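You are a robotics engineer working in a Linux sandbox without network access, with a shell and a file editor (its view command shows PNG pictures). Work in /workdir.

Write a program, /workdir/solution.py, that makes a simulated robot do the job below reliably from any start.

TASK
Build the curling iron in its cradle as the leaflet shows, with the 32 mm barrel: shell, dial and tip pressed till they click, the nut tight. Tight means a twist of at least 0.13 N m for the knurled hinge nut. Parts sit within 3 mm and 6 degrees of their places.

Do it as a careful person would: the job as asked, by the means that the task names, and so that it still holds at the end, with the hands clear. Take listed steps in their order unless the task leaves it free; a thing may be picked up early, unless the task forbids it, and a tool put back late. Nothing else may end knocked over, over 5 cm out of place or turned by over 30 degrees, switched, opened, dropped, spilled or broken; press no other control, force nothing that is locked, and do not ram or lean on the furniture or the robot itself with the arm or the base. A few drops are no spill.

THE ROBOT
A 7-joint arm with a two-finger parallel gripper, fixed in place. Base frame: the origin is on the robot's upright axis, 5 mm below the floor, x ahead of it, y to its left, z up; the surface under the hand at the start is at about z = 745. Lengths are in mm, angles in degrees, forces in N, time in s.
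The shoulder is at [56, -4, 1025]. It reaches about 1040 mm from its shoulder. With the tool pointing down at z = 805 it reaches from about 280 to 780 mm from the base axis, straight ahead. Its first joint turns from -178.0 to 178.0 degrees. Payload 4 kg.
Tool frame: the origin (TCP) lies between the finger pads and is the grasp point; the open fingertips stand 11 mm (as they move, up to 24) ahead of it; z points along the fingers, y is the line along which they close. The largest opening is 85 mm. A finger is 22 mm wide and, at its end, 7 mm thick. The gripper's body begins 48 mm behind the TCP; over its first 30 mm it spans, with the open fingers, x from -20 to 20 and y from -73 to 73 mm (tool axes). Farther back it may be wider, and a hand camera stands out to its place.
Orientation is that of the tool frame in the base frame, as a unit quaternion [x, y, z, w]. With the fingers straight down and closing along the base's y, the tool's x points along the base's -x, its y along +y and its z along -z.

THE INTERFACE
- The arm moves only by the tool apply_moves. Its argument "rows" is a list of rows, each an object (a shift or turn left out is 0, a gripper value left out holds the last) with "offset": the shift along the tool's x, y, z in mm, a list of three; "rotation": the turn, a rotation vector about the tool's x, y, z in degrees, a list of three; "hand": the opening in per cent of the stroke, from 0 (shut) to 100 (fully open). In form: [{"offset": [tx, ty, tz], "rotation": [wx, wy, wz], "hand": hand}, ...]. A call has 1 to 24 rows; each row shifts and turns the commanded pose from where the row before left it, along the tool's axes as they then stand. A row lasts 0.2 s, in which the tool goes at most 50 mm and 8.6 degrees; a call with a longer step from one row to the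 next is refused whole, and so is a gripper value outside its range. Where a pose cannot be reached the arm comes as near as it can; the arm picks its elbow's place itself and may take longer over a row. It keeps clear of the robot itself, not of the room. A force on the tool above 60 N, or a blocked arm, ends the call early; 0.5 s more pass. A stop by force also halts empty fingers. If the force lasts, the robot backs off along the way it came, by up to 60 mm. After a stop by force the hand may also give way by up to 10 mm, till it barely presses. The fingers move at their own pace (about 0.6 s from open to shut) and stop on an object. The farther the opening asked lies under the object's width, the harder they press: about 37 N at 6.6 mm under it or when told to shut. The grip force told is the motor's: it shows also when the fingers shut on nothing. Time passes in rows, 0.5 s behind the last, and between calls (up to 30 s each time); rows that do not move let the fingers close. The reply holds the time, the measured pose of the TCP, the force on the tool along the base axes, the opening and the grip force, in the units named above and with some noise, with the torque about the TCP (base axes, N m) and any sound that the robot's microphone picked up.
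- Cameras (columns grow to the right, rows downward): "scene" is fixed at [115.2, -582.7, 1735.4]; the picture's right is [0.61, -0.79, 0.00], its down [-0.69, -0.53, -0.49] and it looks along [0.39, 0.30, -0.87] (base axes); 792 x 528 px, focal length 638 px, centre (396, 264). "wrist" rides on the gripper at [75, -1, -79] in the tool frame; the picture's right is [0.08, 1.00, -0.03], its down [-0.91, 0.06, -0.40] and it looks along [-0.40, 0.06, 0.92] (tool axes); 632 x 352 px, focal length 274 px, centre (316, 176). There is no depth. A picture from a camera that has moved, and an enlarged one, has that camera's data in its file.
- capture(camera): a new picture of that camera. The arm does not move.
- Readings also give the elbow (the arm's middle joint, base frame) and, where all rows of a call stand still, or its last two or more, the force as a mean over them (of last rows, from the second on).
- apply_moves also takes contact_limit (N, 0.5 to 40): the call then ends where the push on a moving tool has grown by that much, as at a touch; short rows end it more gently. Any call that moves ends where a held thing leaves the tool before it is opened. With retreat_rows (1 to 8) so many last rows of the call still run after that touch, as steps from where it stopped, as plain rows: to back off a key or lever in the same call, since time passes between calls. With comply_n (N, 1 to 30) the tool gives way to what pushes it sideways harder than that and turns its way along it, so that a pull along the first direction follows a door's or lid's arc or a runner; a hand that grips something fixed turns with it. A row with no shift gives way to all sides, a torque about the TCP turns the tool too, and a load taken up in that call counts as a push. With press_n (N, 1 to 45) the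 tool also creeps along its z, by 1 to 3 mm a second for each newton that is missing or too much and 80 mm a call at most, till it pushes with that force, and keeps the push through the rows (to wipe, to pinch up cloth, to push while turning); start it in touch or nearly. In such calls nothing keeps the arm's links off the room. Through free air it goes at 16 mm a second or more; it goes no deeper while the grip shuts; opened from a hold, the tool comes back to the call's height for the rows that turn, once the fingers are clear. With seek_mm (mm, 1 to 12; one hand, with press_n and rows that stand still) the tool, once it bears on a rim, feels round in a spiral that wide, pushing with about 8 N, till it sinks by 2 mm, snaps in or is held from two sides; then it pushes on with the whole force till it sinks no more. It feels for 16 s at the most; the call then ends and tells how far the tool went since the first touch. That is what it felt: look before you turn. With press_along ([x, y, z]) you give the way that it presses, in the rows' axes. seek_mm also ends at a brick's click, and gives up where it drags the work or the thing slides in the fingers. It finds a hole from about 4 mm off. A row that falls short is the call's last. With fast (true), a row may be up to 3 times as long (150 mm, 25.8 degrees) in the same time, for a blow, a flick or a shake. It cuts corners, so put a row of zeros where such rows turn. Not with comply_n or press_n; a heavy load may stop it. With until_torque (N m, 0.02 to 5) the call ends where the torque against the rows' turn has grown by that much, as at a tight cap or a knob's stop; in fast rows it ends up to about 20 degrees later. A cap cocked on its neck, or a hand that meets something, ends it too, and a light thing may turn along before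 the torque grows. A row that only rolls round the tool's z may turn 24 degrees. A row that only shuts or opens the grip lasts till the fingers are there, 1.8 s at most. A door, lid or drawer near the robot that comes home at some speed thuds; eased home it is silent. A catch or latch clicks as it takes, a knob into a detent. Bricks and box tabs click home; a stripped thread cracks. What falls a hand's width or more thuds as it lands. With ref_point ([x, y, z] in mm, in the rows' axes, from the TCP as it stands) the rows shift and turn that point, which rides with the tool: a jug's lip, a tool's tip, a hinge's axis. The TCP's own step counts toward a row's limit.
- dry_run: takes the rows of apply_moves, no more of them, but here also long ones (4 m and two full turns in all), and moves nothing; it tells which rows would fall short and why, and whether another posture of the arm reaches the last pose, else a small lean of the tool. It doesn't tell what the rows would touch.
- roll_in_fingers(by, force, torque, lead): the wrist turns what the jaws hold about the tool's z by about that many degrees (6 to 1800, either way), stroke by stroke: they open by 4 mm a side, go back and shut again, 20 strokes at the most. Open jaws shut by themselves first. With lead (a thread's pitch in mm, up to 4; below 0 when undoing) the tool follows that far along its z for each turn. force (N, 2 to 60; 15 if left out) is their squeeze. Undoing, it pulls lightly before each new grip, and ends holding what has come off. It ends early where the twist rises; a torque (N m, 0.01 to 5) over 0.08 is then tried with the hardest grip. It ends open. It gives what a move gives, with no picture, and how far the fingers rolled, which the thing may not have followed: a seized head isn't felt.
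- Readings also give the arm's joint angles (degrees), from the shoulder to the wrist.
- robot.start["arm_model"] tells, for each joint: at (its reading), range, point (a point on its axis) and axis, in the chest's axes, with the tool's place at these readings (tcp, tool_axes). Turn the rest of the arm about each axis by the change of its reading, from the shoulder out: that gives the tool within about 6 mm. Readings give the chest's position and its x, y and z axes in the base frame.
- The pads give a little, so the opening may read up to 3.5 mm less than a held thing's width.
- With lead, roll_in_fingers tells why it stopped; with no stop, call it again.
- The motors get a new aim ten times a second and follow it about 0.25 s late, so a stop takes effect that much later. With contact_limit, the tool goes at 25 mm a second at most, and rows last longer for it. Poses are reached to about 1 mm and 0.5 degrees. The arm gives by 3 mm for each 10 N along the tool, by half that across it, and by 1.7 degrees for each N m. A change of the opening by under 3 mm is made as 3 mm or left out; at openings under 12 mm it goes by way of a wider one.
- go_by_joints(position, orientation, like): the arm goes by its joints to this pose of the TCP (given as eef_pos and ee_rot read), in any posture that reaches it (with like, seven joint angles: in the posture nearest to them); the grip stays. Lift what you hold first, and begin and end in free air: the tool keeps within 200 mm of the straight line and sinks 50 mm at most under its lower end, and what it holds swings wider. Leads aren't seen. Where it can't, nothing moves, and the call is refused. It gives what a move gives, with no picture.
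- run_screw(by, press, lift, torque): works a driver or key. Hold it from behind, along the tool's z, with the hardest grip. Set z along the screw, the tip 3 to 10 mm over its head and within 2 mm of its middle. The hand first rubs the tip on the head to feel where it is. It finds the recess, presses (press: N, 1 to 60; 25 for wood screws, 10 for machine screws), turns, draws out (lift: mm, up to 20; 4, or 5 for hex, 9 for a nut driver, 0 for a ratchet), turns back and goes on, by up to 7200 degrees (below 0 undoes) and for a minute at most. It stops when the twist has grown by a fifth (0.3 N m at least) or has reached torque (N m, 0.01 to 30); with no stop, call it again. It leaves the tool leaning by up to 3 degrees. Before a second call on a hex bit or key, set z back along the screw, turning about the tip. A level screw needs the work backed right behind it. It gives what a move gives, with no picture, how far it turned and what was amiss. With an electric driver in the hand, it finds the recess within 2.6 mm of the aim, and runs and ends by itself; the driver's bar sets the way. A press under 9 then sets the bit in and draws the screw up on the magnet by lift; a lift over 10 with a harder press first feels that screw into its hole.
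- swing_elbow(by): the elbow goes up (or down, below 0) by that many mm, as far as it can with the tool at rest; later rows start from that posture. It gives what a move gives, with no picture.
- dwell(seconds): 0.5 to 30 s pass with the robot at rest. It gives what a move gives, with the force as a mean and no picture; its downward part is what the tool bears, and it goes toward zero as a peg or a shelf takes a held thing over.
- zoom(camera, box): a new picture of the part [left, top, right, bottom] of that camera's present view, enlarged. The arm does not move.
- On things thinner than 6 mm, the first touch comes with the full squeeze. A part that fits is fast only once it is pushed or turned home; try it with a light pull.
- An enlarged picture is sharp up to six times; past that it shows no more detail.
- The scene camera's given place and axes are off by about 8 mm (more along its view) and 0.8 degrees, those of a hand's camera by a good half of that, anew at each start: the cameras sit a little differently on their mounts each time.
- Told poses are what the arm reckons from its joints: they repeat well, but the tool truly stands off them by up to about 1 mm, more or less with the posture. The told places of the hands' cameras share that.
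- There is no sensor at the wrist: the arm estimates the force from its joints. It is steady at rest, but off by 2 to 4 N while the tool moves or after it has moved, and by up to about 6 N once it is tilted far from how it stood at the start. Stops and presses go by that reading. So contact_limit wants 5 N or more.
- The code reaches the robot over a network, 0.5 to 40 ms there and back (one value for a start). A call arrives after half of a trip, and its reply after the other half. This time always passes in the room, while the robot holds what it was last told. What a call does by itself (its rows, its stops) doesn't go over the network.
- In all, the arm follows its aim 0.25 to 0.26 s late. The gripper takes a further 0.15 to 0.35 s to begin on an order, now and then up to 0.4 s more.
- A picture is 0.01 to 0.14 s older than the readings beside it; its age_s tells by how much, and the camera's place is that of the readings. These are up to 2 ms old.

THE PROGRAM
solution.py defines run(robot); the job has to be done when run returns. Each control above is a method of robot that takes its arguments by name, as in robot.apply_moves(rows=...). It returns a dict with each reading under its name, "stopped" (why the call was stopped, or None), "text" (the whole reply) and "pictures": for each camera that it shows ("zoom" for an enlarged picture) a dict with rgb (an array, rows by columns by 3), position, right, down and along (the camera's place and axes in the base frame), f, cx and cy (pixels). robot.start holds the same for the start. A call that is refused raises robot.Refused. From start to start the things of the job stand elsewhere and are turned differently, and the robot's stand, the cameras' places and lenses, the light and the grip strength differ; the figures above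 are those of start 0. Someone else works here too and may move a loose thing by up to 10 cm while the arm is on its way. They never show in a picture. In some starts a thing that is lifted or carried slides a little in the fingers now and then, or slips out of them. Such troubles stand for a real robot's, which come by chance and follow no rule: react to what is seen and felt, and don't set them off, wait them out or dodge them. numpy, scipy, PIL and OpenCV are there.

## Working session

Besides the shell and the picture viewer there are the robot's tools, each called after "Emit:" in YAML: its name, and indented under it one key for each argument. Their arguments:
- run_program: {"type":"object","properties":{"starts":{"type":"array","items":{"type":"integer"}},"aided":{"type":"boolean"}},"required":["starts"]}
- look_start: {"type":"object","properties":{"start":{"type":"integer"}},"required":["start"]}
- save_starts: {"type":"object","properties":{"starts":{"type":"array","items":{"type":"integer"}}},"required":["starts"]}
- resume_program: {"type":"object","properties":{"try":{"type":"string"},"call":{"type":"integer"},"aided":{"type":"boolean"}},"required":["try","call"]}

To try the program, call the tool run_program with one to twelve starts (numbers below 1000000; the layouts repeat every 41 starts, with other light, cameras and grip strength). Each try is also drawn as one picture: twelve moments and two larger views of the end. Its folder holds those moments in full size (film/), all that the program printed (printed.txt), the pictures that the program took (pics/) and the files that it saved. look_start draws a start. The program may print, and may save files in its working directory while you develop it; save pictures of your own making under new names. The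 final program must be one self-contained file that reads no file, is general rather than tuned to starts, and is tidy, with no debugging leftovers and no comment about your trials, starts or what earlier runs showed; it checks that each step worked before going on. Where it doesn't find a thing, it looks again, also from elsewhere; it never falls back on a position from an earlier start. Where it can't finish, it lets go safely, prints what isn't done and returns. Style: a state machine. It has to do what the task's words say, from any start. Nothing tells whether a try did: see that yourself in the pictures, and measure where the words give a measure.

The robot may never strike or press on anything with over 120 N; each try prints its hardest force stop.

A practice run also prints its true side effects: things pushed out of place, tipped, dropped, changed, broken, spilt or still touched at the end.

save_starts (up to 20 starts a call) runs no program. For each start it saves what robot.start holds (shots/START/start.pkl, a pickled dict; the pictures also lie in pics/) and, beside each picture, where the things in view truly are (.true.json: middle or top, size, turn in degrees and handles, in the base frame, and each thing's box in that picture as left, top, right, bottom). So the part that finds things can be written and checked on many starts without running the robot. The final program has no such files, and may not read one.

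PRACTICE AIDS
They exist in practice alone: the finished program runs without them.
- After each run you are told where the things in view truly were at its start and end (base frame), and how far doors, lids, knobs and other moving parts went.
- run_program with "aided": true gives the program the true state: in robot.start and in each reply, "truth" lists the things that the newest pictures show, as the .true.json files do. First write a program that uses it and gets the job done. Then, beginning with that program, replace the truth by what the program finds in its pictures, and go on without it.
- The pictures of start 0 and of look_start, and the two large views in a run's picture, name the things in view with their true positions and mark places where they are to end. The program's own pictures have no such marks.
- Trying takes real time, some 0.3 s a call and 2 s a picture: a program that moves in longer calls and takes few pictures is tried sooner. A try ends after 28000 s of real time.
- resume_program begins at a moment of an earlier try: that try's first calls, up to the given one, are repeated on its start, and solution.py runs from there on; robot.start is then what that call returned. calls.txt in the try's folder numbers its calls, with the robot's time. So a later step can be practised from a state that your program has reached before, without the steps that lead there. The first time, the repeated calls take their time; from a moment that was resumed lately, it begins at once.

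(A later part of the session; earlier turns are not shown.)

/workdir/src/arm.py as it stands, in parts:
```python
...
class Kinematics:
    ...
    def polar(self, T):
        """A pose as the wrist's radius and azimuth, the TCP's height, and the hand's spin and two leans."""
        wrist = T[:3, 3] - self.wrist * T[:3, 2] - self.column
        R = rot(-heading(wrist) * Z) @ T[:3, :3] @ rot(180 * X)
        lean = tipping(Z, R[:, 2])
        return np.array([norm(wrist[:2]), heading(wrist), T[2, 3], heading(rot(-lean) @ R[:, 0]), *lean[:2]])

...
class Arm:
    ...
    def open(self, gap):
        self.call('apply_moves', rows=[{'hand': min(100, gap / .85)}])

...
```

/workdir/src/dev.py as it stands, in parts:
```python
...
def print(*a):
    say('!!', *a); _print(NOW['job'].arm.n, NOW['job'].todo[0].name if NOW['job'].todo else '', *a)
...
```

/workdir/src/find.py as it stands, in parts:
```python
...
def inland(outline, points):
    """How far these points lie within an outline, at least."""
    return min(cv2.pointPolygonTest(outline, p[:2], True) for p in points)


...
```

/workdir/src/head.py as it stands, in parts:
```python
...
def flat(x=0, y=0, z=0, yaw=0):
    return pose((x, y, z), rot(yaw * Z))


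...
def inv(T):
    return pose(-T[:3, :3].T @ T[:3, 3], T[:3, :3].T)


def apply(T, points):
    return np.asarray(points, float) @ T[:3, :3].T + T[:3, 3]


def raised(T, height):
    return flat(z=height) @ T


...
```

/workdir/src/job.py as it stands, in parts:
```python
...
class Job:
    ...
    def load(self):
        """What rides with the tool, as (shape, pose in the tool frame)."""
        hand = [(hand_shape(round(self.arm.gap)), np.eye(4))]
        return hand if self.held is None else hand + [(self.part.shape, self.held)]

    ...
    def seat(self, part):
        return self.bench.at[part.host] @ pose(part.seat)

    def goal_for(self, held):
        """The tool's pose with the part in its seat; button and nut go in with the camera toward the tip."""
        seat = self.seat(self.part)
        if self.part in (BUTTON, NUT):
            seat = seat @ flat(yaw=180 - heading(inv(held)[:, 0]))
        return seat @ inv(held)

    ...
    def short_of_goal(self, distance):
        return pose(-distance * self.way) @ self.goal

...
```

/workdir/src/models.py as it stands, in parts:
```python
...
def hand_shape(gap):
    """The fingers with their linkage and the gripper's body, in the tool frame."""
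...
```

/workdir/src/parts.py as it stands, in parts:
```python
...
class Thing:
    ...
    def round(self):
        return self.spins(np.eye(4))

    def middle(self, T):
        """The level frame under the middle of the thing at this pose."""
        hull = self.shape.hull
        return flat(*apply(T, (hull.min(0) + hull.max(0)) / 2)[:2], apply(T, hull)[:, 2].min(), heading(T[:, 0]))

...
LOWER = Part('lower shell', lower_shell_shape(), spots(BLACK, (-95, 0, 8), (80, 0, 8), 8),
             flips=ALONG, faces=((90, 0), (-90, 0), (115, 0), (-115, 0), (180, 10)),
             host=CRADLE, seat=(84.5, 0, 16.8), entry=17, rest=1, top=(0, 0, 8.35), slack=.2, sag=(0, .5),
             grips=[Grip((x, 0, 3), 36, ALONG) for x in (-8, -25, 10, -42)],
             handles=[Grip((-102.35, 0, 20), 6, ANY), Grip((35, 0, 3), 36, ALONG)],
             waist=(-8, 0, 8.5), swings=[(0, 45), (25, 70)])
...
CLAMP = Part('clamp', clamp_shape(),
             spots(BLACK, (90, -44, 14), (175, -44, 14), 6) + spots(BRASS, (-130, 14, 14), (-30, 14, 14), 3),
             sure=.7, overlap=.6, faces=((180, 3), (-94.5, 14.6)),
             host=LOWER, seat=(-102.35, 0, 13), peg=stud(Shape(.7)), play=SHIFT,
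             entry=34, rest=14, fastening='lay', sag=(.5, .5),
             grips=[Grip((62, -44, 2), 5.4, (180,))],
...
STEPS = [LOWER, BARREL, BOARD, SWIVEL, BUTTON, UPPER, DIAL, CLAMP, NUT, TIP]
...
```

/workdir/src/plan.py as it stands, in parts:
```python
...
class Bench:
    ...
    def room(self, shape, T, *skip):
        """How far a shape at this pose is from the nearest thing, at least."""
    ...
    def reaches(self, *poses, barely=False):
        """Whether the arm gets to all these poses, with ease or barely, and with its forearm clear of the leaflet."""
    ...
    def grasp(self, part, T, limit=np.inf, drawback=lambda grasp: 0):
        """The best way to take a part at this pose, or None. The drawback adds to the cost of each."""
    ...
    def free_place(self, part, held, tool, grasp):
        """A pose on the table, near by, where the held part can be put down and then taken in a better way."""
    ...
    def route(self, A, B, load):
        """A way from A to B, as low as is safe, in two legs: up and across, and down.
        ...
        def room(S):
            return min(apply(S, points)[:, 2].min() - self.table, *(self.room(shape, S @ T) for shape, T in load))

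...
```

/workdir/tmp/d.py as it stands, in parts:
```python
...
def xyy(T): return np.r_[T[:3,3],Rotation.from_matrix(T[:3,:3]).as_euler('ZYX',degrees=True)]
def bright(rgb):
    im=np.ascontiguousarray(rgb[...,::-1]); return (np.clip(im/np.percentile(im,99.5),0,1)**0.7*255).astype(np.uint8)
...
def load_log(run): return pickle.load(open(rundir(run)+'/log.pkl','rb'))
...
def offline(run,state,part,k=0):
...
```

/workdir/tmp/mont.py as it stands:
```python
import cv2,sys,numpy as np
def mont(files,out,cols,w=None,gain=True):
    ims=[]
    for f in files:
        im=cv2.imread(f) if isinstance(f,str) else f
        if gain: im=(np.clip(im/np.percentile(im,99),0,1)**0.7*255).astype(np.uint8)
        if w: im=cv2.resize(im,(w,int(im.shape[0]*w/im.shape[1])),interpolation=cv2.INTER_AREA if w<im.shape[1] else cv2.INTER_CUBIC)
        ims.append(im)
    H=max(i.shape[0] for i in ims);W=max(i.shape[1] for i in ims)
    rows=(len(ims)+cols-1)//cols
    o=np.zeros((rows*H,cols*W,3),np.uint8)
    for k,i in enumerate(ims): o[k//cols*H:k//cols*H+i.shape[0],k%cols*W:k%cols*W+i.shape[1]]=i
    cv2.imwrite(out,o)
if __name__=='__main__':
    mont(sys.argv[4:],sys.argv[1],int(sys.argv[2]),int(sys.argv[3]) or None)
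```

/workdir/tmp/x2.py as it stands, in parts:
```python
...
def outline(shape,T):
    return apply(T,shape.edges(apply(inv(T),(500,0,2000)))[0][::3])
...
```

View /workdir/tmp/a.png

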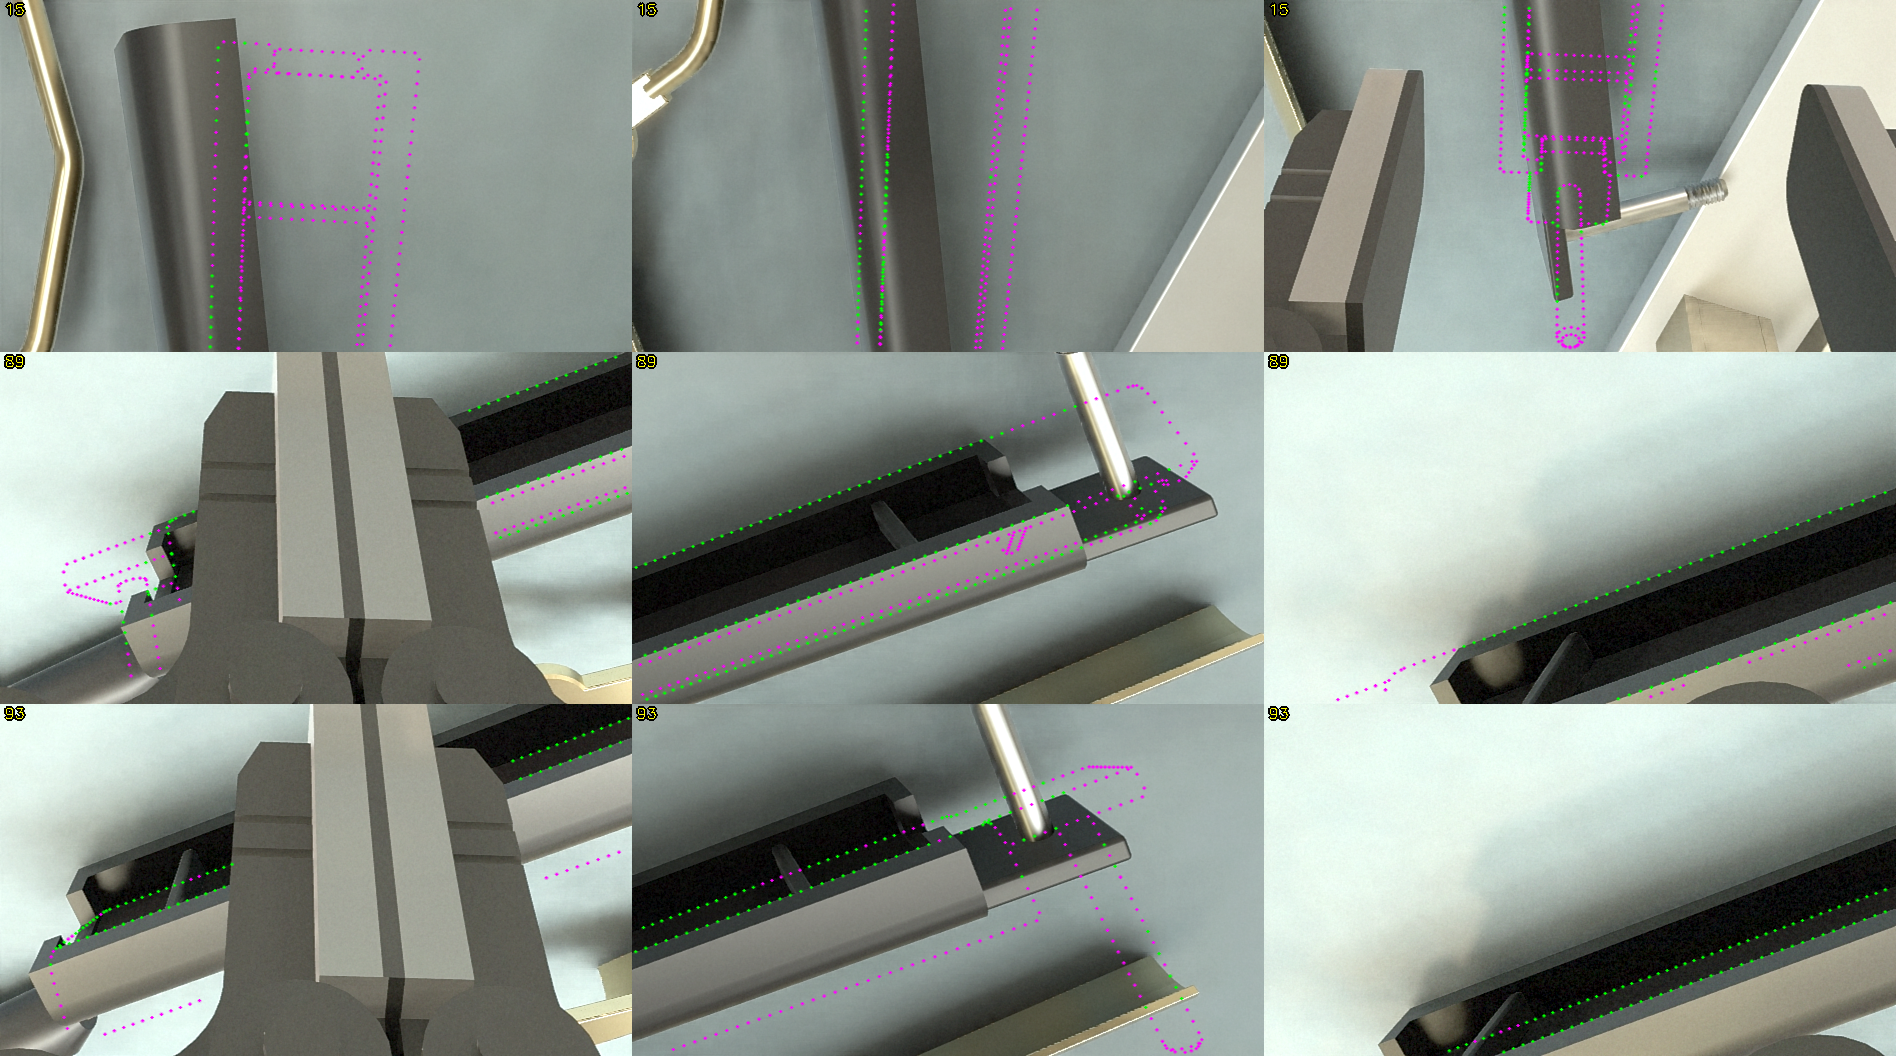

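```bash
cd /workdir && cat > tmp/q89.py <<'E'
import glob,re,os
for f in sorted(glob.glob('runs/*/log.txt')):
    L=[l for l in open(f).read().split('\n') if ' locate ' not in l]
    for i,l in enumerate(L):
        if 'TAKE lower shell' in l and 'final False' in l:
            nxt=[]
            for m in L[i+1:i+14]:
                if 'TAKE' in m: break
                if ' gap ' in m: nxt.append('gap'+m.split(' gap ')[1][:26].strip())
                if ' sight lower' in m: nxt.append(re.sub(r'\s+',' ',m.split('shell')[1])); break
                if '!!' in m: nxt.append(m[:70])
            print(f.split('/')[1],re.sub(r'\s+',' ',l.split('polar')[1].replace('final False','')),'|',' | '.join(nxt))
E
python3 tmp/q89.py; ls runs/*/snaps.pkl | wc -l
```

```text
023_start3  [708. -76. 760. 65. 18. -8.] opening 50 width 36 | gap36.0 |  3 0.99 [ 0.57 -1.35 -0.01 0. -0. 0.2 ]
030_start3  [708. -76. 760. 65. 18. -8.] opening 50 width 36 | gap36.0 |  3 0.99 [ 0.38 -1.11 -0.05 0. -0. -0.23]
031_start3  [708. -76. 760. 65. 18. -8.] opening 50 width 36 | gap36.0 |  3 0.99 [ 0.56 -0.36 -0.04 0. -0. -0.21]
032_start19  [695. -69. 782. 31. 5. -9.] opening 14 width 6 | gap5.6 | gap5.2 stopped in row 4 |  3 0.99 [ 0.56 -0.62 0.03 0. -0. 0.4 ]
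032_start9  [704. -30. 760. -42. -13. -15.] opening 50 width 36 | gap36.0 | gap36.0 stopped in row 8 |  3 1.00 [ 0.14 0.1 -0.13 0. -0. -0.07]
033_start0  [683. -40. 791. 26. 9. -18.] opening 20 width 6 | gap5.5 | gap5.5 stopped in row 8 |  3 0.99 [ 0.04 0.44 -0.05 -0. -0. 0.07]
033_start10  [684. -71. 792. 36. 18. -24.] opening 20 width 6 | gap5.6 |  3 0.99 [ 0.58 -1.21 -0. -0. -0. -0.34]
033_start11  [711. -43. 768. 84. 19. -8.] opening 50 width 36 | gap36.8 |  3 0.98 [-0.69 0.09 -0.11 -0. 0. -0.7 ]
033_start5  [710. -84. 791. 17. 12. -38.] opening 20 width 6 | gap5.5 | gap5.5 stopped in row 9 |  3 0.98 [ 0.04 1.77 -0.07 -0. -0. 0.13]
033_start6  [710. -54. 769. -12. -4. -20.] opening 50 width 36 | gap36.0 | gap36.0 stopped in row 8 |  3 0.98 [-0.72 0.7 0.13 0. 0. 0.07]
033_start8  [696. -66. 785. -14. -10. -39.] opening 20 width 6 | gap5.6 |  3 0.96 [ 1.53 -0.45 -0.5 -0. -0. 0.03]
034_start11  [711. -43. 767. 84. 19. -8.] opening 50 width 36 | gap36.8 | gap36.8 stopped in row 8 |  3 0.99 [-0.64 0.16 -0.03 -0. 0. -0.54]
034_start15  [688. -54. 768. -27. -9. -18.] opening 50 width 36 | gap36.0 |  3 0.96 [ 0.44 -1.83 0.08 0. -0. -0.29]
034_start18  [695. -81. 787. 47. 15. -14.] opening 20 width 6 | gap5.6 | gap5.6 stopped in row 8 |  3 0.97 [ 0.91 -0.78 0.09 -0. -0. 0.21]
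034_start6  [710. -54. 769. -12. -4. -20.] opening 50 width 36 | gap36.0 | gap36.0 stopped in row 9 |  3 0.99 [-0.97 0.59 0.21 -0. 0. 0.48]
034_start8  [695. -66. 785. -14. -10. -39.] opening 20 width 6 | gap5.6 |  3 0.20 [-1.22 1.95 0.07 0. 0. 0.21]
035_start44  [708. -76. 759. 65. 18. -8.] opening 50 width 36 | gap36.0 | gap36.0 stopped in row 9 |  3 0.99 [-0.14 0.76 -0.37 -0. -0. 0.04]
035_start49  [695. -66. 785. -14. -10. -39.] opening 20 width 6 | gap5.6 |  3 0.98 [-0.8 1.03 0.26 0. -0. 0.55]
035_start50  [703. -30. 760. -42. -13. -15.] opening 50 width 36 | gap36.0 | gap36.0 stopped in row 8 |  3 0.98 [ 0.47 -0.11 -0.17 -0. -0. -0.31]
035_start56  [687. -54. 768. -27. -9. -18.] opening 50 width 36 | gap35.9 | gap35.9 stopped in row 9 |  3 0.97 [-2.37 2.24 -0.31 0. -0. -0.3 ]
043_start50  [703. -30. 760. -42. -13. -15.] opening 50 width 36 | gap36.0 | gap36.0 stopped in row 8 |  3 0.98 [ 0.29 -0. -0.03 0. -0. 0.38]
044_start101  [694. -69. 782. 31. 5. -9.] opening 14 width 6 | gap5.7 |  3 0.96 [-0.53 0.28 -0.39 0. -0. 0.06]
044_start82  [683. -40. 792. 26. 9. -18.] opening 20 width 6 | gap5.5 |  3 0.99 [-0.76 0.47 -0.2 0. -0. -0.12]
044_start87  [710. -84. 792. 17. 11. -38.] opening 20 width 6 | gap5.6 |  3 0.96 [ 0.79 -0.16 0.21 -0. -0. 0.38]
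044_start91  [704. -30. 760. -42. -13. -15.] opening 50 width 36 | gap36.1 |  3 0.99 [ 1.43 0.49 -0.06 0. -0. -0.12]
044_start92  [684. -71. 791. 36. 18. -24.] opening 20 width 6 | gap5.5 |  3 0.98 [-0.43 -1.64 -0.35 -0. -0. -0.65]
045_start21  [703. -61. 790. -41. -13. -15.] opening 20 width 6 | gap5.5 |  3 0.97 [-0.18 0.03 -0.41 0. -0. -0.33]
045_start22  [694. -85. 782. 41. 13. -15.] opening 20 width 6 | gap5.5 |  3 0.98 [ 0.93 -0.21 0.15 -0. -0. -0.01]
045_start25  [711. -73. 761. 50. 15. -13.] opening 50 width 36 | gap35.9 | gap35.9 stopped in row 8 |  3 0.98 [-0.34 0.73 -0.32 0. -0. 0.19]
045_start26  [683. -72. 763. 24. 4. -9.] opening 50 width 36 | gap36.0 | gap36.0 stopped in row 8 |  2 0.98 [-0.63 0.79 0.13 -0. 0. 0.18]
050_start126  [708. -76. 760. 65. 18. -8.] opening 50 width 36 | gap36.1 |  3 0.97 [-0.52 -0.4 -0.16 -0. -0. 0.19]
050_start129  [696. -54. 767. -12. -6. -29.] opening 50 width 36 | gap36.0 |  3 0.91 [ 0.78 0.02 -0.44 -0. -0. 0.09]
050_start131  [717. -62. 786. -33. -22. -34.] opening 20 width 6 | gap6.1 | gap6.1 stopped in row 9 |  3 0.96 [-0.56 -0.05 0.06 -0. -0. 0.15]
050_start134  [710. -47. 767. 88. 30. -6.] opening 50 width 36 | gap37.2 | gap37.2 stopped in row 8 |  3 0.98 [-0.42 0.32 -0.41 0. 0. -0.18]
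052_start126  [708. -76. 760. 65. 18. -8.] opening 50 width 36 | gap36.1 |  3 0.98 [ 0.36 -0.72 -0.05 -0. -0. -0.18]
052_start138  [688. -54. 768. -27. -9. -18.] opening 50 width 36 | gap35.9 | gap35.9 stopped in row 8 |  3 0.97 [-0.4 0.15 -0.33 0. 0. -0.59]
052_start141  [693. -81. 787. 47. 15. -14.] opening 20 width 6 | gap5.5 |  3 0.98 [ 0.11 -0.05 0.28 0. -0. 0.02]
052_start164  [682. -40. 791. 26. 9. -18.] opening 20 width 6 | gap5.4 | gap5.4 stopped in row 8 |  3 0.98 [-0.3 0.23 0.1 0. -0. 0.03]
053_start138  [688. -54. 768. -27. -9. -18.] opening 50 width 36 | gap35.9 |  3 0.98 [-0.41 0.35 -0.31 -0. 0. 0.23]
053_start169  [710. -84. 790. 17. 12. -38.] opening 20 width 6 | gap5.6 |  3 0.99 [-1.14 -0.08 -0.12 0. -0. -0.23]
053_start173  [703. -30. 760. -42. -13. -15.] opening 50 width 36 | gap36.1 | gap36.1 stopped in row 8 |  3 0.98 [ 0.42 0.63 -0.04 0. -0. 0.15]
053_start174  [685. -71. 791. 36. 18. -24.] opening 20 width 6 | gap5.5 |  3 0.98 [ 0.06 0.24 -0.11 -0. -0. 0.22]
054_start179  [688. -54. 767. -27. -9. -18.] opening 50 width 36 | gap36.0 |  2 0.97 [-1.26 -0.85 -0.17 0. 0. 0.27]
054_start182  [694. -81. 786. 47. 15. -14.] opening 20 width 6 | gap5.5 |  3 0.98 [-0.23 -0.71 -0.28 -0. -0. -0.09]
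054_start183  [649. -72. 783. 34. 11. -17.] opening 14 width 6 | gap5.7 | gap5.7 stopped in row 8 |  3 0.94 [-0.55 0.16 -0.01 -0. -0. -0.2 ]
054_start185  [702. -61. 790. -41. -13. -15.] opening 20 width 6 | gap5.4 | gap5.4 stopped in row 8 |  3 0.98 [-0.74 -0.18 -0.15 -0. -0. -0.4 ]
054_start186  [694. -85. 781. 42. 13. -15.] opening 20 width 6 | gap5.7 |  3 0.97 [-0.31 -0.69 -0.37 -0. -0. -0.11]
056_start189  [711. -73. 761. 50. 15. -13.] opening 50 width 36 | gap36.0 | gap36.0 stopped in row 4 |  3 0.99 [ 2.81 1.11 0.21 0. -0. -0.07]
056_start205  [683. -40. 791. 26. 9. -18.] opening 20 width 6 | gap5.4 | gap5.4 stopped in row 8 |  3 0.99 [-0.71 1.04 -0.2 0. -0. 0.35]
057_start208  [709. -76. 758. 65. 18. -8.] opening 50 width 36 | gap36.0 | gap36.0 stopped in row 8 |  3 0.98 [-0.28 0.01 -0.33 -0. -0. 0.25]
057_start210  [709. -84. 790. 17. 12. -38.] opening 20 width 6 | gap5.7 |  3 0.98 [-0.74 0.05 -0.16 -0. -0. -0.11]
057_start211  [679. -54. 767. -13. -7. -29.] opening 50 width 36 | gap36.1 | gap36.1 stopped in row 8 |  3 0.99 [ 0.49 0.38 0.09 -0. -0. -0.24]
057_start213  [695. -66. 785. -14. -10. -39.] opening 20 width 6 | gap5.6 |  3 0.97 [-0.72 -0.15 -0.08 0. -0. -0.34]
057_start214  [703. -30. 760. -42. -13. -15.] opening 50 width 36 | gap36.0 | gap36.0 stopped in row 8 |  3 0.99 [ 0.13 0.61 -0.05 0. -0. -0.22]
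057_start215  [683. -71. 789. 37. 18. -24.] opening 20 width 6 | gap5.5 |  3 0.97 [ 0.36 -0.18 -0.04 0. -0. 0.2 ]
057_start216  [710. -47. 767. 88. 30. -7.] opening 50 width 36 | gap37.1 |  3 0.96 [-1.12 0.62 -0.44 0. 0. -0.2 ]
059_start220  [688. -54. 768. -27. -9. -18.] opening 50 width 36 | gap36.0 | gap36.0 stopped in row 8 |  3 0.98 [-0.68 -0.43 -0.04 0. 0. -0.25]
059_start223  [694. -81. 787. 47. 15. -14.] opening 20 width 6 | gap5.6 |  3 0.97 [ 0.56 0.2 0.2 -0. -0. 0.41]
059_start224  [649. -72. 782. 34. 11. -17.] opening 14 width 6 | gap5.6 |  3 0.97 [-0.95 0.54 0.08 -0. -0. 0.4 ]
059_start226  [703. -61. 790. -41. -13. -15.] opening 20 width 6 | gap5.5 |  3 0.99 [ 1.06 -0.9 -0.02 0. -0. -0.64]
059_start227  [693. -85. 781. 41. 13. -15.] opening 20 width 6 | gap5.6 |  3 0.96 [-0.41 -0.09 -0.15 -0. -0. 0.38]
059_start230  [701. -74. 761. 50. 15. -13.] opening 50 width 36 | gap36.0 | gap36.0 stopped in row 8 |  3 0.98 [-0.66 -0.29 -0.19 -0. -0. -0.26]
059_start231  [684. -72. 763. 24. 4. -9.] opening 50 width 36 | gap35.9 |  3 0.95 [-0.36 0.8 -0.12 -0. 0. 0.41]
062_start246  [683. -40. 791. 26. 9. -18.] opening 20 width 6 | gap5.8 | gap5.8 stopped in row 8 |  3 0.97 [ 0.47 0.15 -0.63 0. -0. 0.13]
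062_start251  [709. -84. 791. 17. 12. -38.] opening 20 width 6 | gap5.6 |  3 0.99 [-1.2 -1.06 -0.22 -0. -0. -0.08]
062_start252  [710. -54. 767. -12. -4. -20.] opening 50 width 36 | gap36.0 |  3 0.99 [-1.71 -0.31 -0.26 -0. -0. -0.37]
062_start254  [695. -66. 786. -14. -10. -39.] opening 20 width 6 | gap5.7 |  3 0.97 [-0.38 -0.12 -0.17 -0. -0. -0.08]
062_start255  [704. -30. 760. -42. -13. -15.] opening 50 width 36 | gap35.9 | gap35.9 stopped in row 8 |  3 0.99 [ 0.14 -0.03 -0.08 0. -0. -0.02]
062_start256  [685. -71. 791. 36. 18. -24.] opening 20 width 6 | gap5.5 |  3 0.97 [-0.47 -0.41 -0.11 -0. -0. 0.04]
062_start257  [711. -44. 768. 86. 20. -7.] opening 50 width 36 | gap37.3 |  3 0.98 [-1.95 0.27 -0.43 -0. 0. 0.23]
063_start249  [708. -76. 760. 65. 18. -9.] opening 50 width 36 | gap35.9 |  3 0.98 [ 0.02 -1.05 -0.16 0. -0. -0.08]
063_start261  [689. -54. 768. -27. -9. -18.] opening 50 width 36 | gap36.0 |  2 1.00 [-2.05 0.82 0.18 0. 0. -0.07]
063_start264  [694. -81. 788. 47. 15. -14.] opening 20 width 6 | gap5.5 |  3 0.99 [ 0.14 -1.05 0.06 -0. -0. 0.02]
063_start265  [648. -72. 782. 34. 11. -17.] opening 14 width 6 | gap5.7 |  3 0.98 [-0.36 -0.26 -0.29 -0. -0. 0.08]
063_start267  [704. -61. 789. -41. -13. -15.] opening 20 width 6 | gap5.5 | gap5.5 stopped in row 8 |  3 0.98 [ 0.79 -1.16 -0.03 0. -0. -0.38]
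063_start268  [694. -85. 781. 41. 13. -15.] opening 20 width 6 | gap5.4 |  3 0.98 [ 0.63 1.83 0.09 -0. -0. 1.56]
064_start271  [711. -73. 761. 50. 15. -13.] opening 50 width 36 | gap36.0 |  3 0.96 [-0.12 -0.13 -0.38 -0. -0. -0.27]
064_start272  [684. -72. 764. 23. 4. -9.] opening 50 width 36 | gap36.0 |  3 0.99 [-0.48 -0.91 0. 0. 0. -0.03]
064_start287  [682. -40. 790. 26. 9. -18.] opening 20 width 6 | gap5.5 | gap5.5 stopped in row 8 |  3 0.95 [-0.53 0.82 -0.03 -0. -0. -0.11]
064_start290  [707. -76. 760. 65. 18. -8.] opening 50 width 36 | gap36.0 |  3 0.98 [ 0.5 0.38 -0.23 0. -0. -0.16]
064_start292  [710. -84. 789. 17. 12. -38.] opening 20 width 6 | gap5.6 |  3 0.98 [-0.27 0.09 0.1 -0. -0. 0.29]
065_start293  [695. -54. 767. -12. -6. -29.] opening 50 width 36 | gap36.0 |  3 0.96 [-0.53 -0.92 0.01 -0. -0. 0.16]
065_start295  [717. -62. 786. -33. -22. -34.] opening 20 width 6 | gap6.0 |  3 0.97 [-0.23 0.49 -0.13 0. -0. 0.3 ]
065_start296  [704. -30. 759. -42. -13. -15.] opening 50 width 36 | gap36.1 | gap36.1 stopped in row 8 |  3 0.99 [-0.3 -0.01 0.31 0. -0. 0.04]
065_start297  [684. -71. 790. 36. 18. -24.] opening 20 width 6 | gap5.7 |  3 0.99 [-0.31 -0.01 -0.13 -0. -0. -0.21]
065_start298  [711. -44. 768. 86. 20. -7.] opening 50 width 36 | gap36.7 | gap36.7 stopped in row 8 |  3 0.98 [-0.8 0.79 -0.06 0. 0. -0.25]
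065_start302  [689. -54. 768. -27. -9. -18.] opening 50 width 36 | gap36.0 |  3 0.95 [-0.72 0.15 -0.19 0. 0. -0.03]
067_start30  [705. -63. 761. -30. -10. -17.] opening 50 width 36 | gap36.0 | gap0.0 stopped in row 7: the | !! set_down: stopped in row 7: the held thing left the tool; the comma |  2 0.98 [ 0.53 -0.64 0.16 0. 0. 0.03]
067_start30  [703. -69. 777. -18. 0. 0.] opening 20 width 6 | gap6.0 |  3 0.98 [ 0.36 -0.48 -0.2 0. -0. 0.01]
067_start31  [707. -38. 774. -77. -29. -7.] opening 50 width 36 | gap36.0 |  3 0.99 [-0.17 -0.3 0.03 0. -0. -0.16]
067_start39  [705. -49. 763. -77. -10. -2.] opening 50 width 36 | gap36.0 |  3 0.98 [-0.34 -0.21 0.21 -0. 0. -0.07]
072_start30  [705. -63. 761. -30. -10. -17.] opening 50 width 36 | gap36.0 |  3 0.98 [ 0.32 -0.41 -0.32 0. -0. 0.51]
072_start39  [705. -49. 763. -77. -10. -2.] opening 50 width 36 | gap36.0 | gap36.0 stopped in row 8 |  3 0.98 [-1.24 -0.15 0.04 -0. 0. -0.06]
072_start80  [706. -49. 763. -76. -10. -2.] opening 50 width 36 | gap36.0 | gap36.0 stopped in row 8 |  3 0.97 [-0.08 1.03 0.06 -0. 0. 0.38]
074_start121  [706. -49. 763. -76. -10. -2.] opening 50 width 36 | gap36.0 | gap0.0 stopped in row 5: the | !! set_down: stopped in row 5: the held thing left the tool; the comma |  3 0.93 [ 0.76 0.1 0.05 -0. 0. -0.04]
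074_start121  [704. -50. 763. -77. -10. -2.] opening 50 width 36 | gap36.0 |  3 0.97 [ 0.09 -0.41 -0.01 0. -0. 0.19]
074_start69  [673. -40. 780. 6. 2. -20.] opening 20 width 6 | gap5.6 |  3 0.96 [ 1.06 -0.21 -0.01 0. -0. 0.11]
074_start70  [701. -88. 771. 34. 11. -16.] opening 50 width 36 | gap36.0 |  3 0.98 [-0.84 0.89 -0.4 0. -0. -0.03]
074_start71  [705. -63. 761. -31. -10. -17.] opening 50 width 36 | gap36.1 | gap36.1 stopped in row 8 |  3 0.95 [ 1.02 -0.17 -0.09 0. -0. 0.09]
074_start74  [706. -87. 791. -25. -13. -27.] opening 20 width 6 | gap6.1 |  3 0.99 [ 0.5 0.14 0.24 0. -0. -0.28]
074_start75  [713. -58. 769. 68. 46. -18.] opening 50 width 36 | gap36.0 | gap36.0 stopped in row 8 |  3 0.98 [ 1.15 -0.22 -0.02 0. -0. 0.14]
074_start76  [708. -60. 763. 18. 3. -10.] opening 50 width 36 | gap36.0 | gap36.0 stopped in row 8 |  3 0.99 [ 0.72 1.01 -0.22 -0. 0. -0.17]
074_start77  [694. -82. 784. 62. 18. -9.] opening 20 width 6 | gap6.0 |  3 0.98 [ 0.19 -2.32 -0.22 -0. -0. -0.6 ]
082_start116  [289. -56. 781. -47. 17. -18.] opening 25 width 17.129378485893195 | gap16.5 |  3 0.98 [ 0.62 0.17 -0.1 0. -0. -0.05]
083_start0  [683. -40. 791. 26. 9. -18.] opening 20 width 6 | gap5.5 | gap5.5 stopped in row 8 |  3 0.98 [ 0. 0.25 -0.24 0. -0. 0.51]
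083_start10  [685. -71. 792. 36. 18. -24.] opening 20 width 6 | gap5.6 |  3 0.99 [-0.37 -0.97 0.02 -0. -0. -0.49]
083_start11  [711. -44. 768. 86. 20. -7.] opening 50 width 36 | gap36.8 | gap36.0 stopped in row 8 |  3 0.97 [-0.75 1.23 -0.11 -0. 0. -1.69]
083_start3  [708. -76. 760. 65. 18. -8.] opening 50 width 36 | gap36.0 |  3 0.97 [ 0.68 -0.82 0.21 0. 0. 0.15]
083_start5  [710. -84. 791. 17. 12. -38.] opening 20 width 6 | gap5.5 | gap5.9 stopped in row 8 |  3 0.52 [-1.75 -6.66 -0.04 -0. -0. 0.33]
083_start6  [711. -54. 769. -12. -4. -20.] opening 50 width 36 | gap36.0 |  3 0.99 [-1.09 0.17 0.32 0. 0. 0.25]
083_start8  [696. -66. 785. -14. -10. -39.] opening 20 width 6 | gap5.6 | gap6.0 stopped in row 8 |  3 0.32 [ 0.6 6.89 -0.01 0. -0. 2.76]
083_start9  [704. -30. 761. -42. -13. -15.] opening 50 width 36 | gap36.0 |  3 1.00 [ 0.46 1.07 -0.01 0. -0. -0.12]
116_start476  [712. -73. 761. 50. 15. -13.] opening 50 width 36 | gap36.0 | gap36.0 stopped in row 8 |  3 0.97 [-1.08 0.16 0.16 0. -0. -0.25]
116_start479  [673. -40. 780. 6. 2. -20.] opening 20 width 6 | gap5.5 | gap6.1 stopped in row 7 |  3 0.22 [ 5.09 -0.55 0.01 0. 0. 1.07]
255
```

```bash
cd /workdir && cat > tmp/q90.py <<'E'
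exec(open('/workdir/tmp/d.py').read())
j=offline('116_476','approach','lower'); k=j.arm.kinematics; b=j.bench
b.at[LOWER]=flat(430,-681,b.table,-18)@flat(13.7)
g=j.grasp=b.grasp(LOWER,b.at[LOWER],drawback=j.drawback); G=b.at[LOWER]@g.tool
print(xyy(g.tool),g[1:5],k.polar(G),'room',b.room(hand_shape(g.opening),G),'shell',b.room(LOWER.shape,b.at[LOWER],LOWER))
j.held=inv(g.tool); b.at.pop(LOWER); j.arm.reply['finger_gap']=g.width; A=raised(G,25)
T=b.free_place(LOWER,j.held,A,g); B=raised(T@inv(j.held),20); print(xyy(T),k.polar(B))
for h in (0,25,60,85,130,200): print(h,[round(b.room(s,raised(G,h)@K),1) for s,K in j.load()],b.reaches(raised(G,h),barely=True))
try: print(len(b.route(A,B,j.load())[0]))
except Trouble as e: print(e)
print('--- clamp')
j=offline('116_479','approach','lower'); k=j.arm.kinematics; b=j.bench
for p in STEPS[:7]: b.at[p]=j.seat(p); j.todo.pop(0)
g=j.grasp=b.grasp(CLAMP,b.at[CLAMP],drawback=j.drawback); G=b.at[CLAMP]@g.tool
j.held=inv(g.tool); b.at.pop(CLAMP); j.arm.reply['finger_gap']=g.width; A=raised(G,25)
j.goal=j.goal_for(j.held); B=raised(j.short_of_goal(CLAMP.entry),18)
a,c=b.route(A,B,j.load())
for S in [A,*a,*c][::2]:
    P=apply(S@j.held,CLAMP.shape.hull); print(k.polar(S).round(),xyy(S@j.held).round(),'inland %.0f mid %.0f'%(inland(b.outline,P),inland(b.outline,[CLAMP.middle(S@j.held)[:,3]])))
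print(b.outline.reshape(-1,2).tolist())
E
python3 tmp/q90.py; sed -n 255,320p src/vision.py
```

```text
[-104.83    0.     45.84    0.    -10.    180.  ] (6, 20, False, 0) [677.34 -69.96 779.4   51.96   7.88  -6.16] room 6.399999999999996 shell -9.746472021486454
[ 455.18 -207.15  733.56 -133.19    0.      0.  ] [ 511.89  -10.31  799.4  -122.88   -8.4     5.43]
0 [np.float64(27.6), np.float64(-9.7)] True
25 [np.float64(24.6), np.float64(-9.7)] True
60 [np.float64(32.6), np.float64(-9.7)] True
85 [np.float64(37.9), np.float64(-9.7)] True
130 [np.float64(50.0), np.float64(-8.7)] True
200 [60.0, np.float64(-4.6)] True
no free way
--- clamp
[431. -15. 785. -55.  -0.   0.] [ 458. -182.  759.  111.    0.    0.] inland -3 mid 69
[401. -15. 800. -55.  -0.   0.] [ 429. -174.  774.  111.    0.    0.] inland -33 mid 38
[340. -15. 800. -55.  -0.   0.] [ 370. -159.  774.  111.    0.    0.] inland -94 mid -22
[340. -16. 805. -38.  -0.  -0.] [ 389. -167.  778.  126.    0.    0.] inland -118 mid -10
[340. -17. 809. -22.  -0.  -0.] [ 408. -170.  783.  142.    0.    0.] inland -134 mid 2
[340. -17. 813.  -5.  -0.  -0.] [ 424. -167.  787.  157.    0.    0.] inland -143 mid 11
[340. -18. 818.  11.  -0.  -0.] [ 438. -159.  792.  173.    0.    0.] inland -144 mid 19
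[340. -19. 822.  27.  -0.  -0.] [ 448. -148.  796. -172.    0.    0.] inland -139 mid 23
[340. -20. 827.  44.  -0.  -0.] [ 453. -134.  800. -157.   -0.    0.] inland -125 mid 23
[340. -21. 831.  60.  -0.  -0.] [ 453. -119.  805. -141.   -0.    0.] inland -105 mid 21
[340. -22. 835.  77.  -0.  -0.] [ 447. -104.  809. -126.   -0.    0.] inland -78 mid 14
[340. -23. 840.  93.  -0.  -0.] [ 435.  -92.  814. -110.   -0.    0.] inland -50 mid 5
[383. -24. 842. 101.  -0.  -0.] [ 467. -103.  816. -103.   -0.    0.] inland 7 mid 42
[469. -24. 842. 101.  -0.  -0.] [ 546. -138.  816. -103.   -0.    0.] inland 92 mid 127
[556. -24. 842. 101.  -0.  -0.] [ 625. -173.  816. -103.   -0.    0.] inland 176 mid 211
[599. -24. 842. 101.  -0.  -0.] [ 665. -190.  816. -103.   -0.    0.] inland 219 mid 254
[[1190.0, 320.0], [980.0, 370.0], [570.0, 460.0], [540.0, 460.0], [530.0, 430.0], [260.0, -740.0], [260.0, -790.0], [270.0, -800.0], [310.0, -810.0], [570.0, -870.0], [710.0, -900.0], [760.0, -900.0], [960.0, -840.0], [990.0, -720.0], [1160.0, 70.0], [1170.0, 120.0], [1190.0, 230.0]]


def search(shots, shape, T, ranges, frame=None):
    """The pose, within the six ranges about the frame's axes, at which most edges are met."""
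    frame = T if frame is None else frame
    ranges = np.array(ranges, float)
    lever = np.r_[1, 1, 1, [norm(np.ptp(shape.hull, axis=0)) / 2 * np.pi / 180] * 3]
    reach = min(norm((ranges * lever)[:3]) + (ranges * lever)[3:].max(), 30)
    sets = [e for e in (Edges(s, shape, T, reach, 400 // len(shots)) for s in shots) if e.n]
    if not sets:
        return T
    step = 1.3 * np.mean([e.step for e in sets])
    while np.prod(2 * np.ceil(ranges * lever / step) + 1) > 30000:
        step *= 1.1
    axes = [np.linspace(-r, r, 2 * int(np.ceil(r * k / step)) + 1) for r, k in zip(ranges, lever)]
    grid = np.stack(np.meshgrid(*axes), -1).reshape(-1, 6).astype(np.float32)
    total = np.zeros(len(grid))
    for e in sets:
        worth = cv2.GaussianBlur(e.peaks(), (7, 1), .5 * step / e.step)
        worth[:, [0, -1]] = 0
        for row, J in zip(worth, (e.jacobian(frame) / e.step).astype(np.float32)):
            total += row.take((grid @ J + e.half + .5).astype(np.int32), mode='clip')
    return moved(T, frame, grid[total.argmax()].astype(float))


Fit = namedtuple('Fit', 'pose share count information')


def refine(shots, shape, T, free, frame=None, prior=None, widths=(1.2, .6, .3)):
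    """Pull the pose onto the nearest edges. `free` tells how far it may stray from the prior on each axis.

    Gives the pose, the share of the edge points that were met, their count, and how firmly they hold it.
    """
    frame = T if frame is None else frame
    prior = T if prior is None else prior
    H = hold = np.diag(1 / np.maximum(free, 1e-4) ** 2)
    for width in widths:
        sets = [e for e in (Edges(s, shape, T, 3 * width + 1) for s in shots) if e.n]
        if sum(e.n for e in sets) < 8:
            return Fit(T, 0., 0, hold)
        off, d = change(prior, T, frame), np.zeros(6)
        for _ in range(5):
            H, g, met = hold.copy(), -hold @ off, []
            for e in sets:
                J = e.jacobian(frame)
                offset, worth, there = e.nearest(J @ d, max(width, 1.3 * e.pixel))
                weight = worth / (.3 + e.pixel) ** 2
                H += (J.T * weight) @ J
                g += (J.T * weight) @ offset
                met.append(there)
            d = np.linalg.solve(H, g)
        T, met = moved(T, frame, d), np.concatenate(met)
    return Fit(T, met.mean(), len(met), H)


def fit_alone(shot, shape, T):
    """The fit of a level thing in one shot, whose camera may be well off its given place."""
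    fit = Fit(T, 0, 0, None)
    for reach in (2, 7, 16, 4):
        if fit.share < .93:
            start = search([shot], shape, T if reach > 4 else fit.pose, reach * np.array([1, 1, 1, 0, 0, .1]))
            fit = max(refine([shot], shape, start, (9, 9, 9, 1, 1, 1), T), fit, key=lambda fit: fit.share)
    return fit


def calibrate(shots, shape, T, fix):
```

```bash
cd /workdir && for r in 083_start5 083_start8 034_start8; do grep -A12 "TAKE lower shell.*final False" runs/$r/log.txt | cut -c1-150 | grep -E "sight|locate|!!" | head -4; done
cat > tmp/q91.py <<'E'
exec(open('/workdir/tmp/d.py').read())
for run in ('83_5','83_8'):
    L=load_log(run)
    E=[e for e in L if e['name']=='lower shell' and e['tag']=='sight']
    print(run,[ (xyy(e['T0']).round(),round(e['share'],2)) for e in E[2:4]])
E
python3 tmp/q91.py
cat > solution.py <<'E'
def run(robot):
    print(robot.start['finger_gap'], robot.start['eef_pos'])
    r = robot.dwell(seconds=.6)
    print(r['finger_gap'])
    robot.capture(camera='wrist')
    robot.zoom(camera='scene', box=[300, 200, 510, 340])
E
```

```text
   #15 sight lower shell 3 0.52 [-1.75 -6.66 -0.04 -0.   -0.    0.33]
!! approach: the lower shell is no longer where it was
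   #16 locate lower shell 2 0.93 [ 0.23  0.14 -0.14 -0.    0.    0.1 ]
   #17 sight lower shell 3 0.32 [ 0.6   6.89 -0.01  0.   -0.    2.76]
!! approach: the lower shell is no longer where it was
   #18 locate lower shell 1 0.97 [-0.07 -0.11 -0.24  0.    0.    0.01]
   #24 sight lower shell 3 0.20 [-1.22  1.95  0.07  0.    0.    0.21]
!! approach: the lower shell is no longer where it was
   #25 locate lower shell 2 0.90 [-0.09  0.58 -0.16  0.   -0.    0.38]
   #26 sight lower shell 3 0.30 [ 3.9   1.33 -0.01 -0.   -0.    1.03]
83_5 [(array([709., -14., 745., 140.,   0.,   0.]), np.float64(0.52)), (array([718.,  -6., 745., 134.,   0.,  -0.]), np.float64(0.99))]
83_8 [(array([ 241., -648.,  740.,  -94.,    0.,    0.]), np.float64(0.32)), (array([ 253., -649.,  740.,  -87.,   -0.,    0.]), np.float64(0.93))]
```

Emit:
resume_program:
  try: "116_start479"
  call: 140

```text
start 479: the program ran to its end; ended at 219 s after 3 calls; force stops 0; side effects: mi lower is still touched; picture: runs/117_start479/film.png
truly, at the start (base frame, mm): lower handle shell middle [601.0, -553.0, 758.0], turned -139.0 degrees; medium barrel middle [697.0, 151.0, 750.0], turned 92.0 degrees; control board middle [425.0, -391.0, 752.0], turned -20.0 degrees; cord swivel middle [435.0, -508.0, 743.0], turned -117.0 degrees; power button middle [590.0, -19.0, 743.0], turned 159.0 degrees; iron clamp middle [465.0, -155.0, 747.0], turned 111.0 degrees; upper handle shell middle [367.0, -511.0, 742.0], turned -87.0 degrees; heat dial middle [495.0, 47.0, 741.0], turned -6.0 degrees; knurled hinge nut middle [663.0, -445.0, 741.0], turned -64.0 degrees; cool tip middle [565.0, 144.0, 749.0], turned -167.0 degrees
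truly, at the end (base frame, mm): lower handle shell middle [509.0, -198.0, 781.0], turned 111.0 degrees; medium barrel middle [697.0, 151.0, 750.0], turned 92.0 degrees; control board middle [425.0, -391.0, 752.0], turned -20.0 degrees; cord swivel middle [435.0, -508.0, 743.0], turned -117.0 degrees; power button middle [590.0, -19.0, 743.0], turned 159.0 degrees; iron clamp middle [465.0, -154.0, 747.0], turned 111.0 degrees; upper handle shell middle [367.0, -511.0, 742.0], turned -87.0 degrees; heat dial middle [495.0, 47.0, 741.0], turned -6.0 degrees; cool tip middle [565.0, 144.0, 749.0], turned -167.0 degrees; leaflet middle [913.0, -297.0, 866.0], turned -89.0 degrees; thin barrel middle [630.0, 153.0, 749.0], turned 86.0 degrees
6.1 [546.6, -278.0, 801.2]
6.1
```

```bash
cd /workdir && cp tmp/final_114.py solution.py; ls runs/117_start479/pics | tail -6; cat > tmp/q92.py <<'E'
exec(open('/workdir/tmp/d.py').read())
f=sorted(glob.glob('runs/117_start479/pics/*.png'),key=lambda s:int(os.path.basename(s).split('_')[0]))[-2:]
mont([cv2.resize(bright(cv2.imread(x)[...,::-1]),(948,528)) for x in f],'/workdir/tmp/a.png',2,gain=False)
E
python3 tmp/q92.py
```

```text
171_wrist.json
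171_wrist.png
172_zoom.json
172_zoom.png
```

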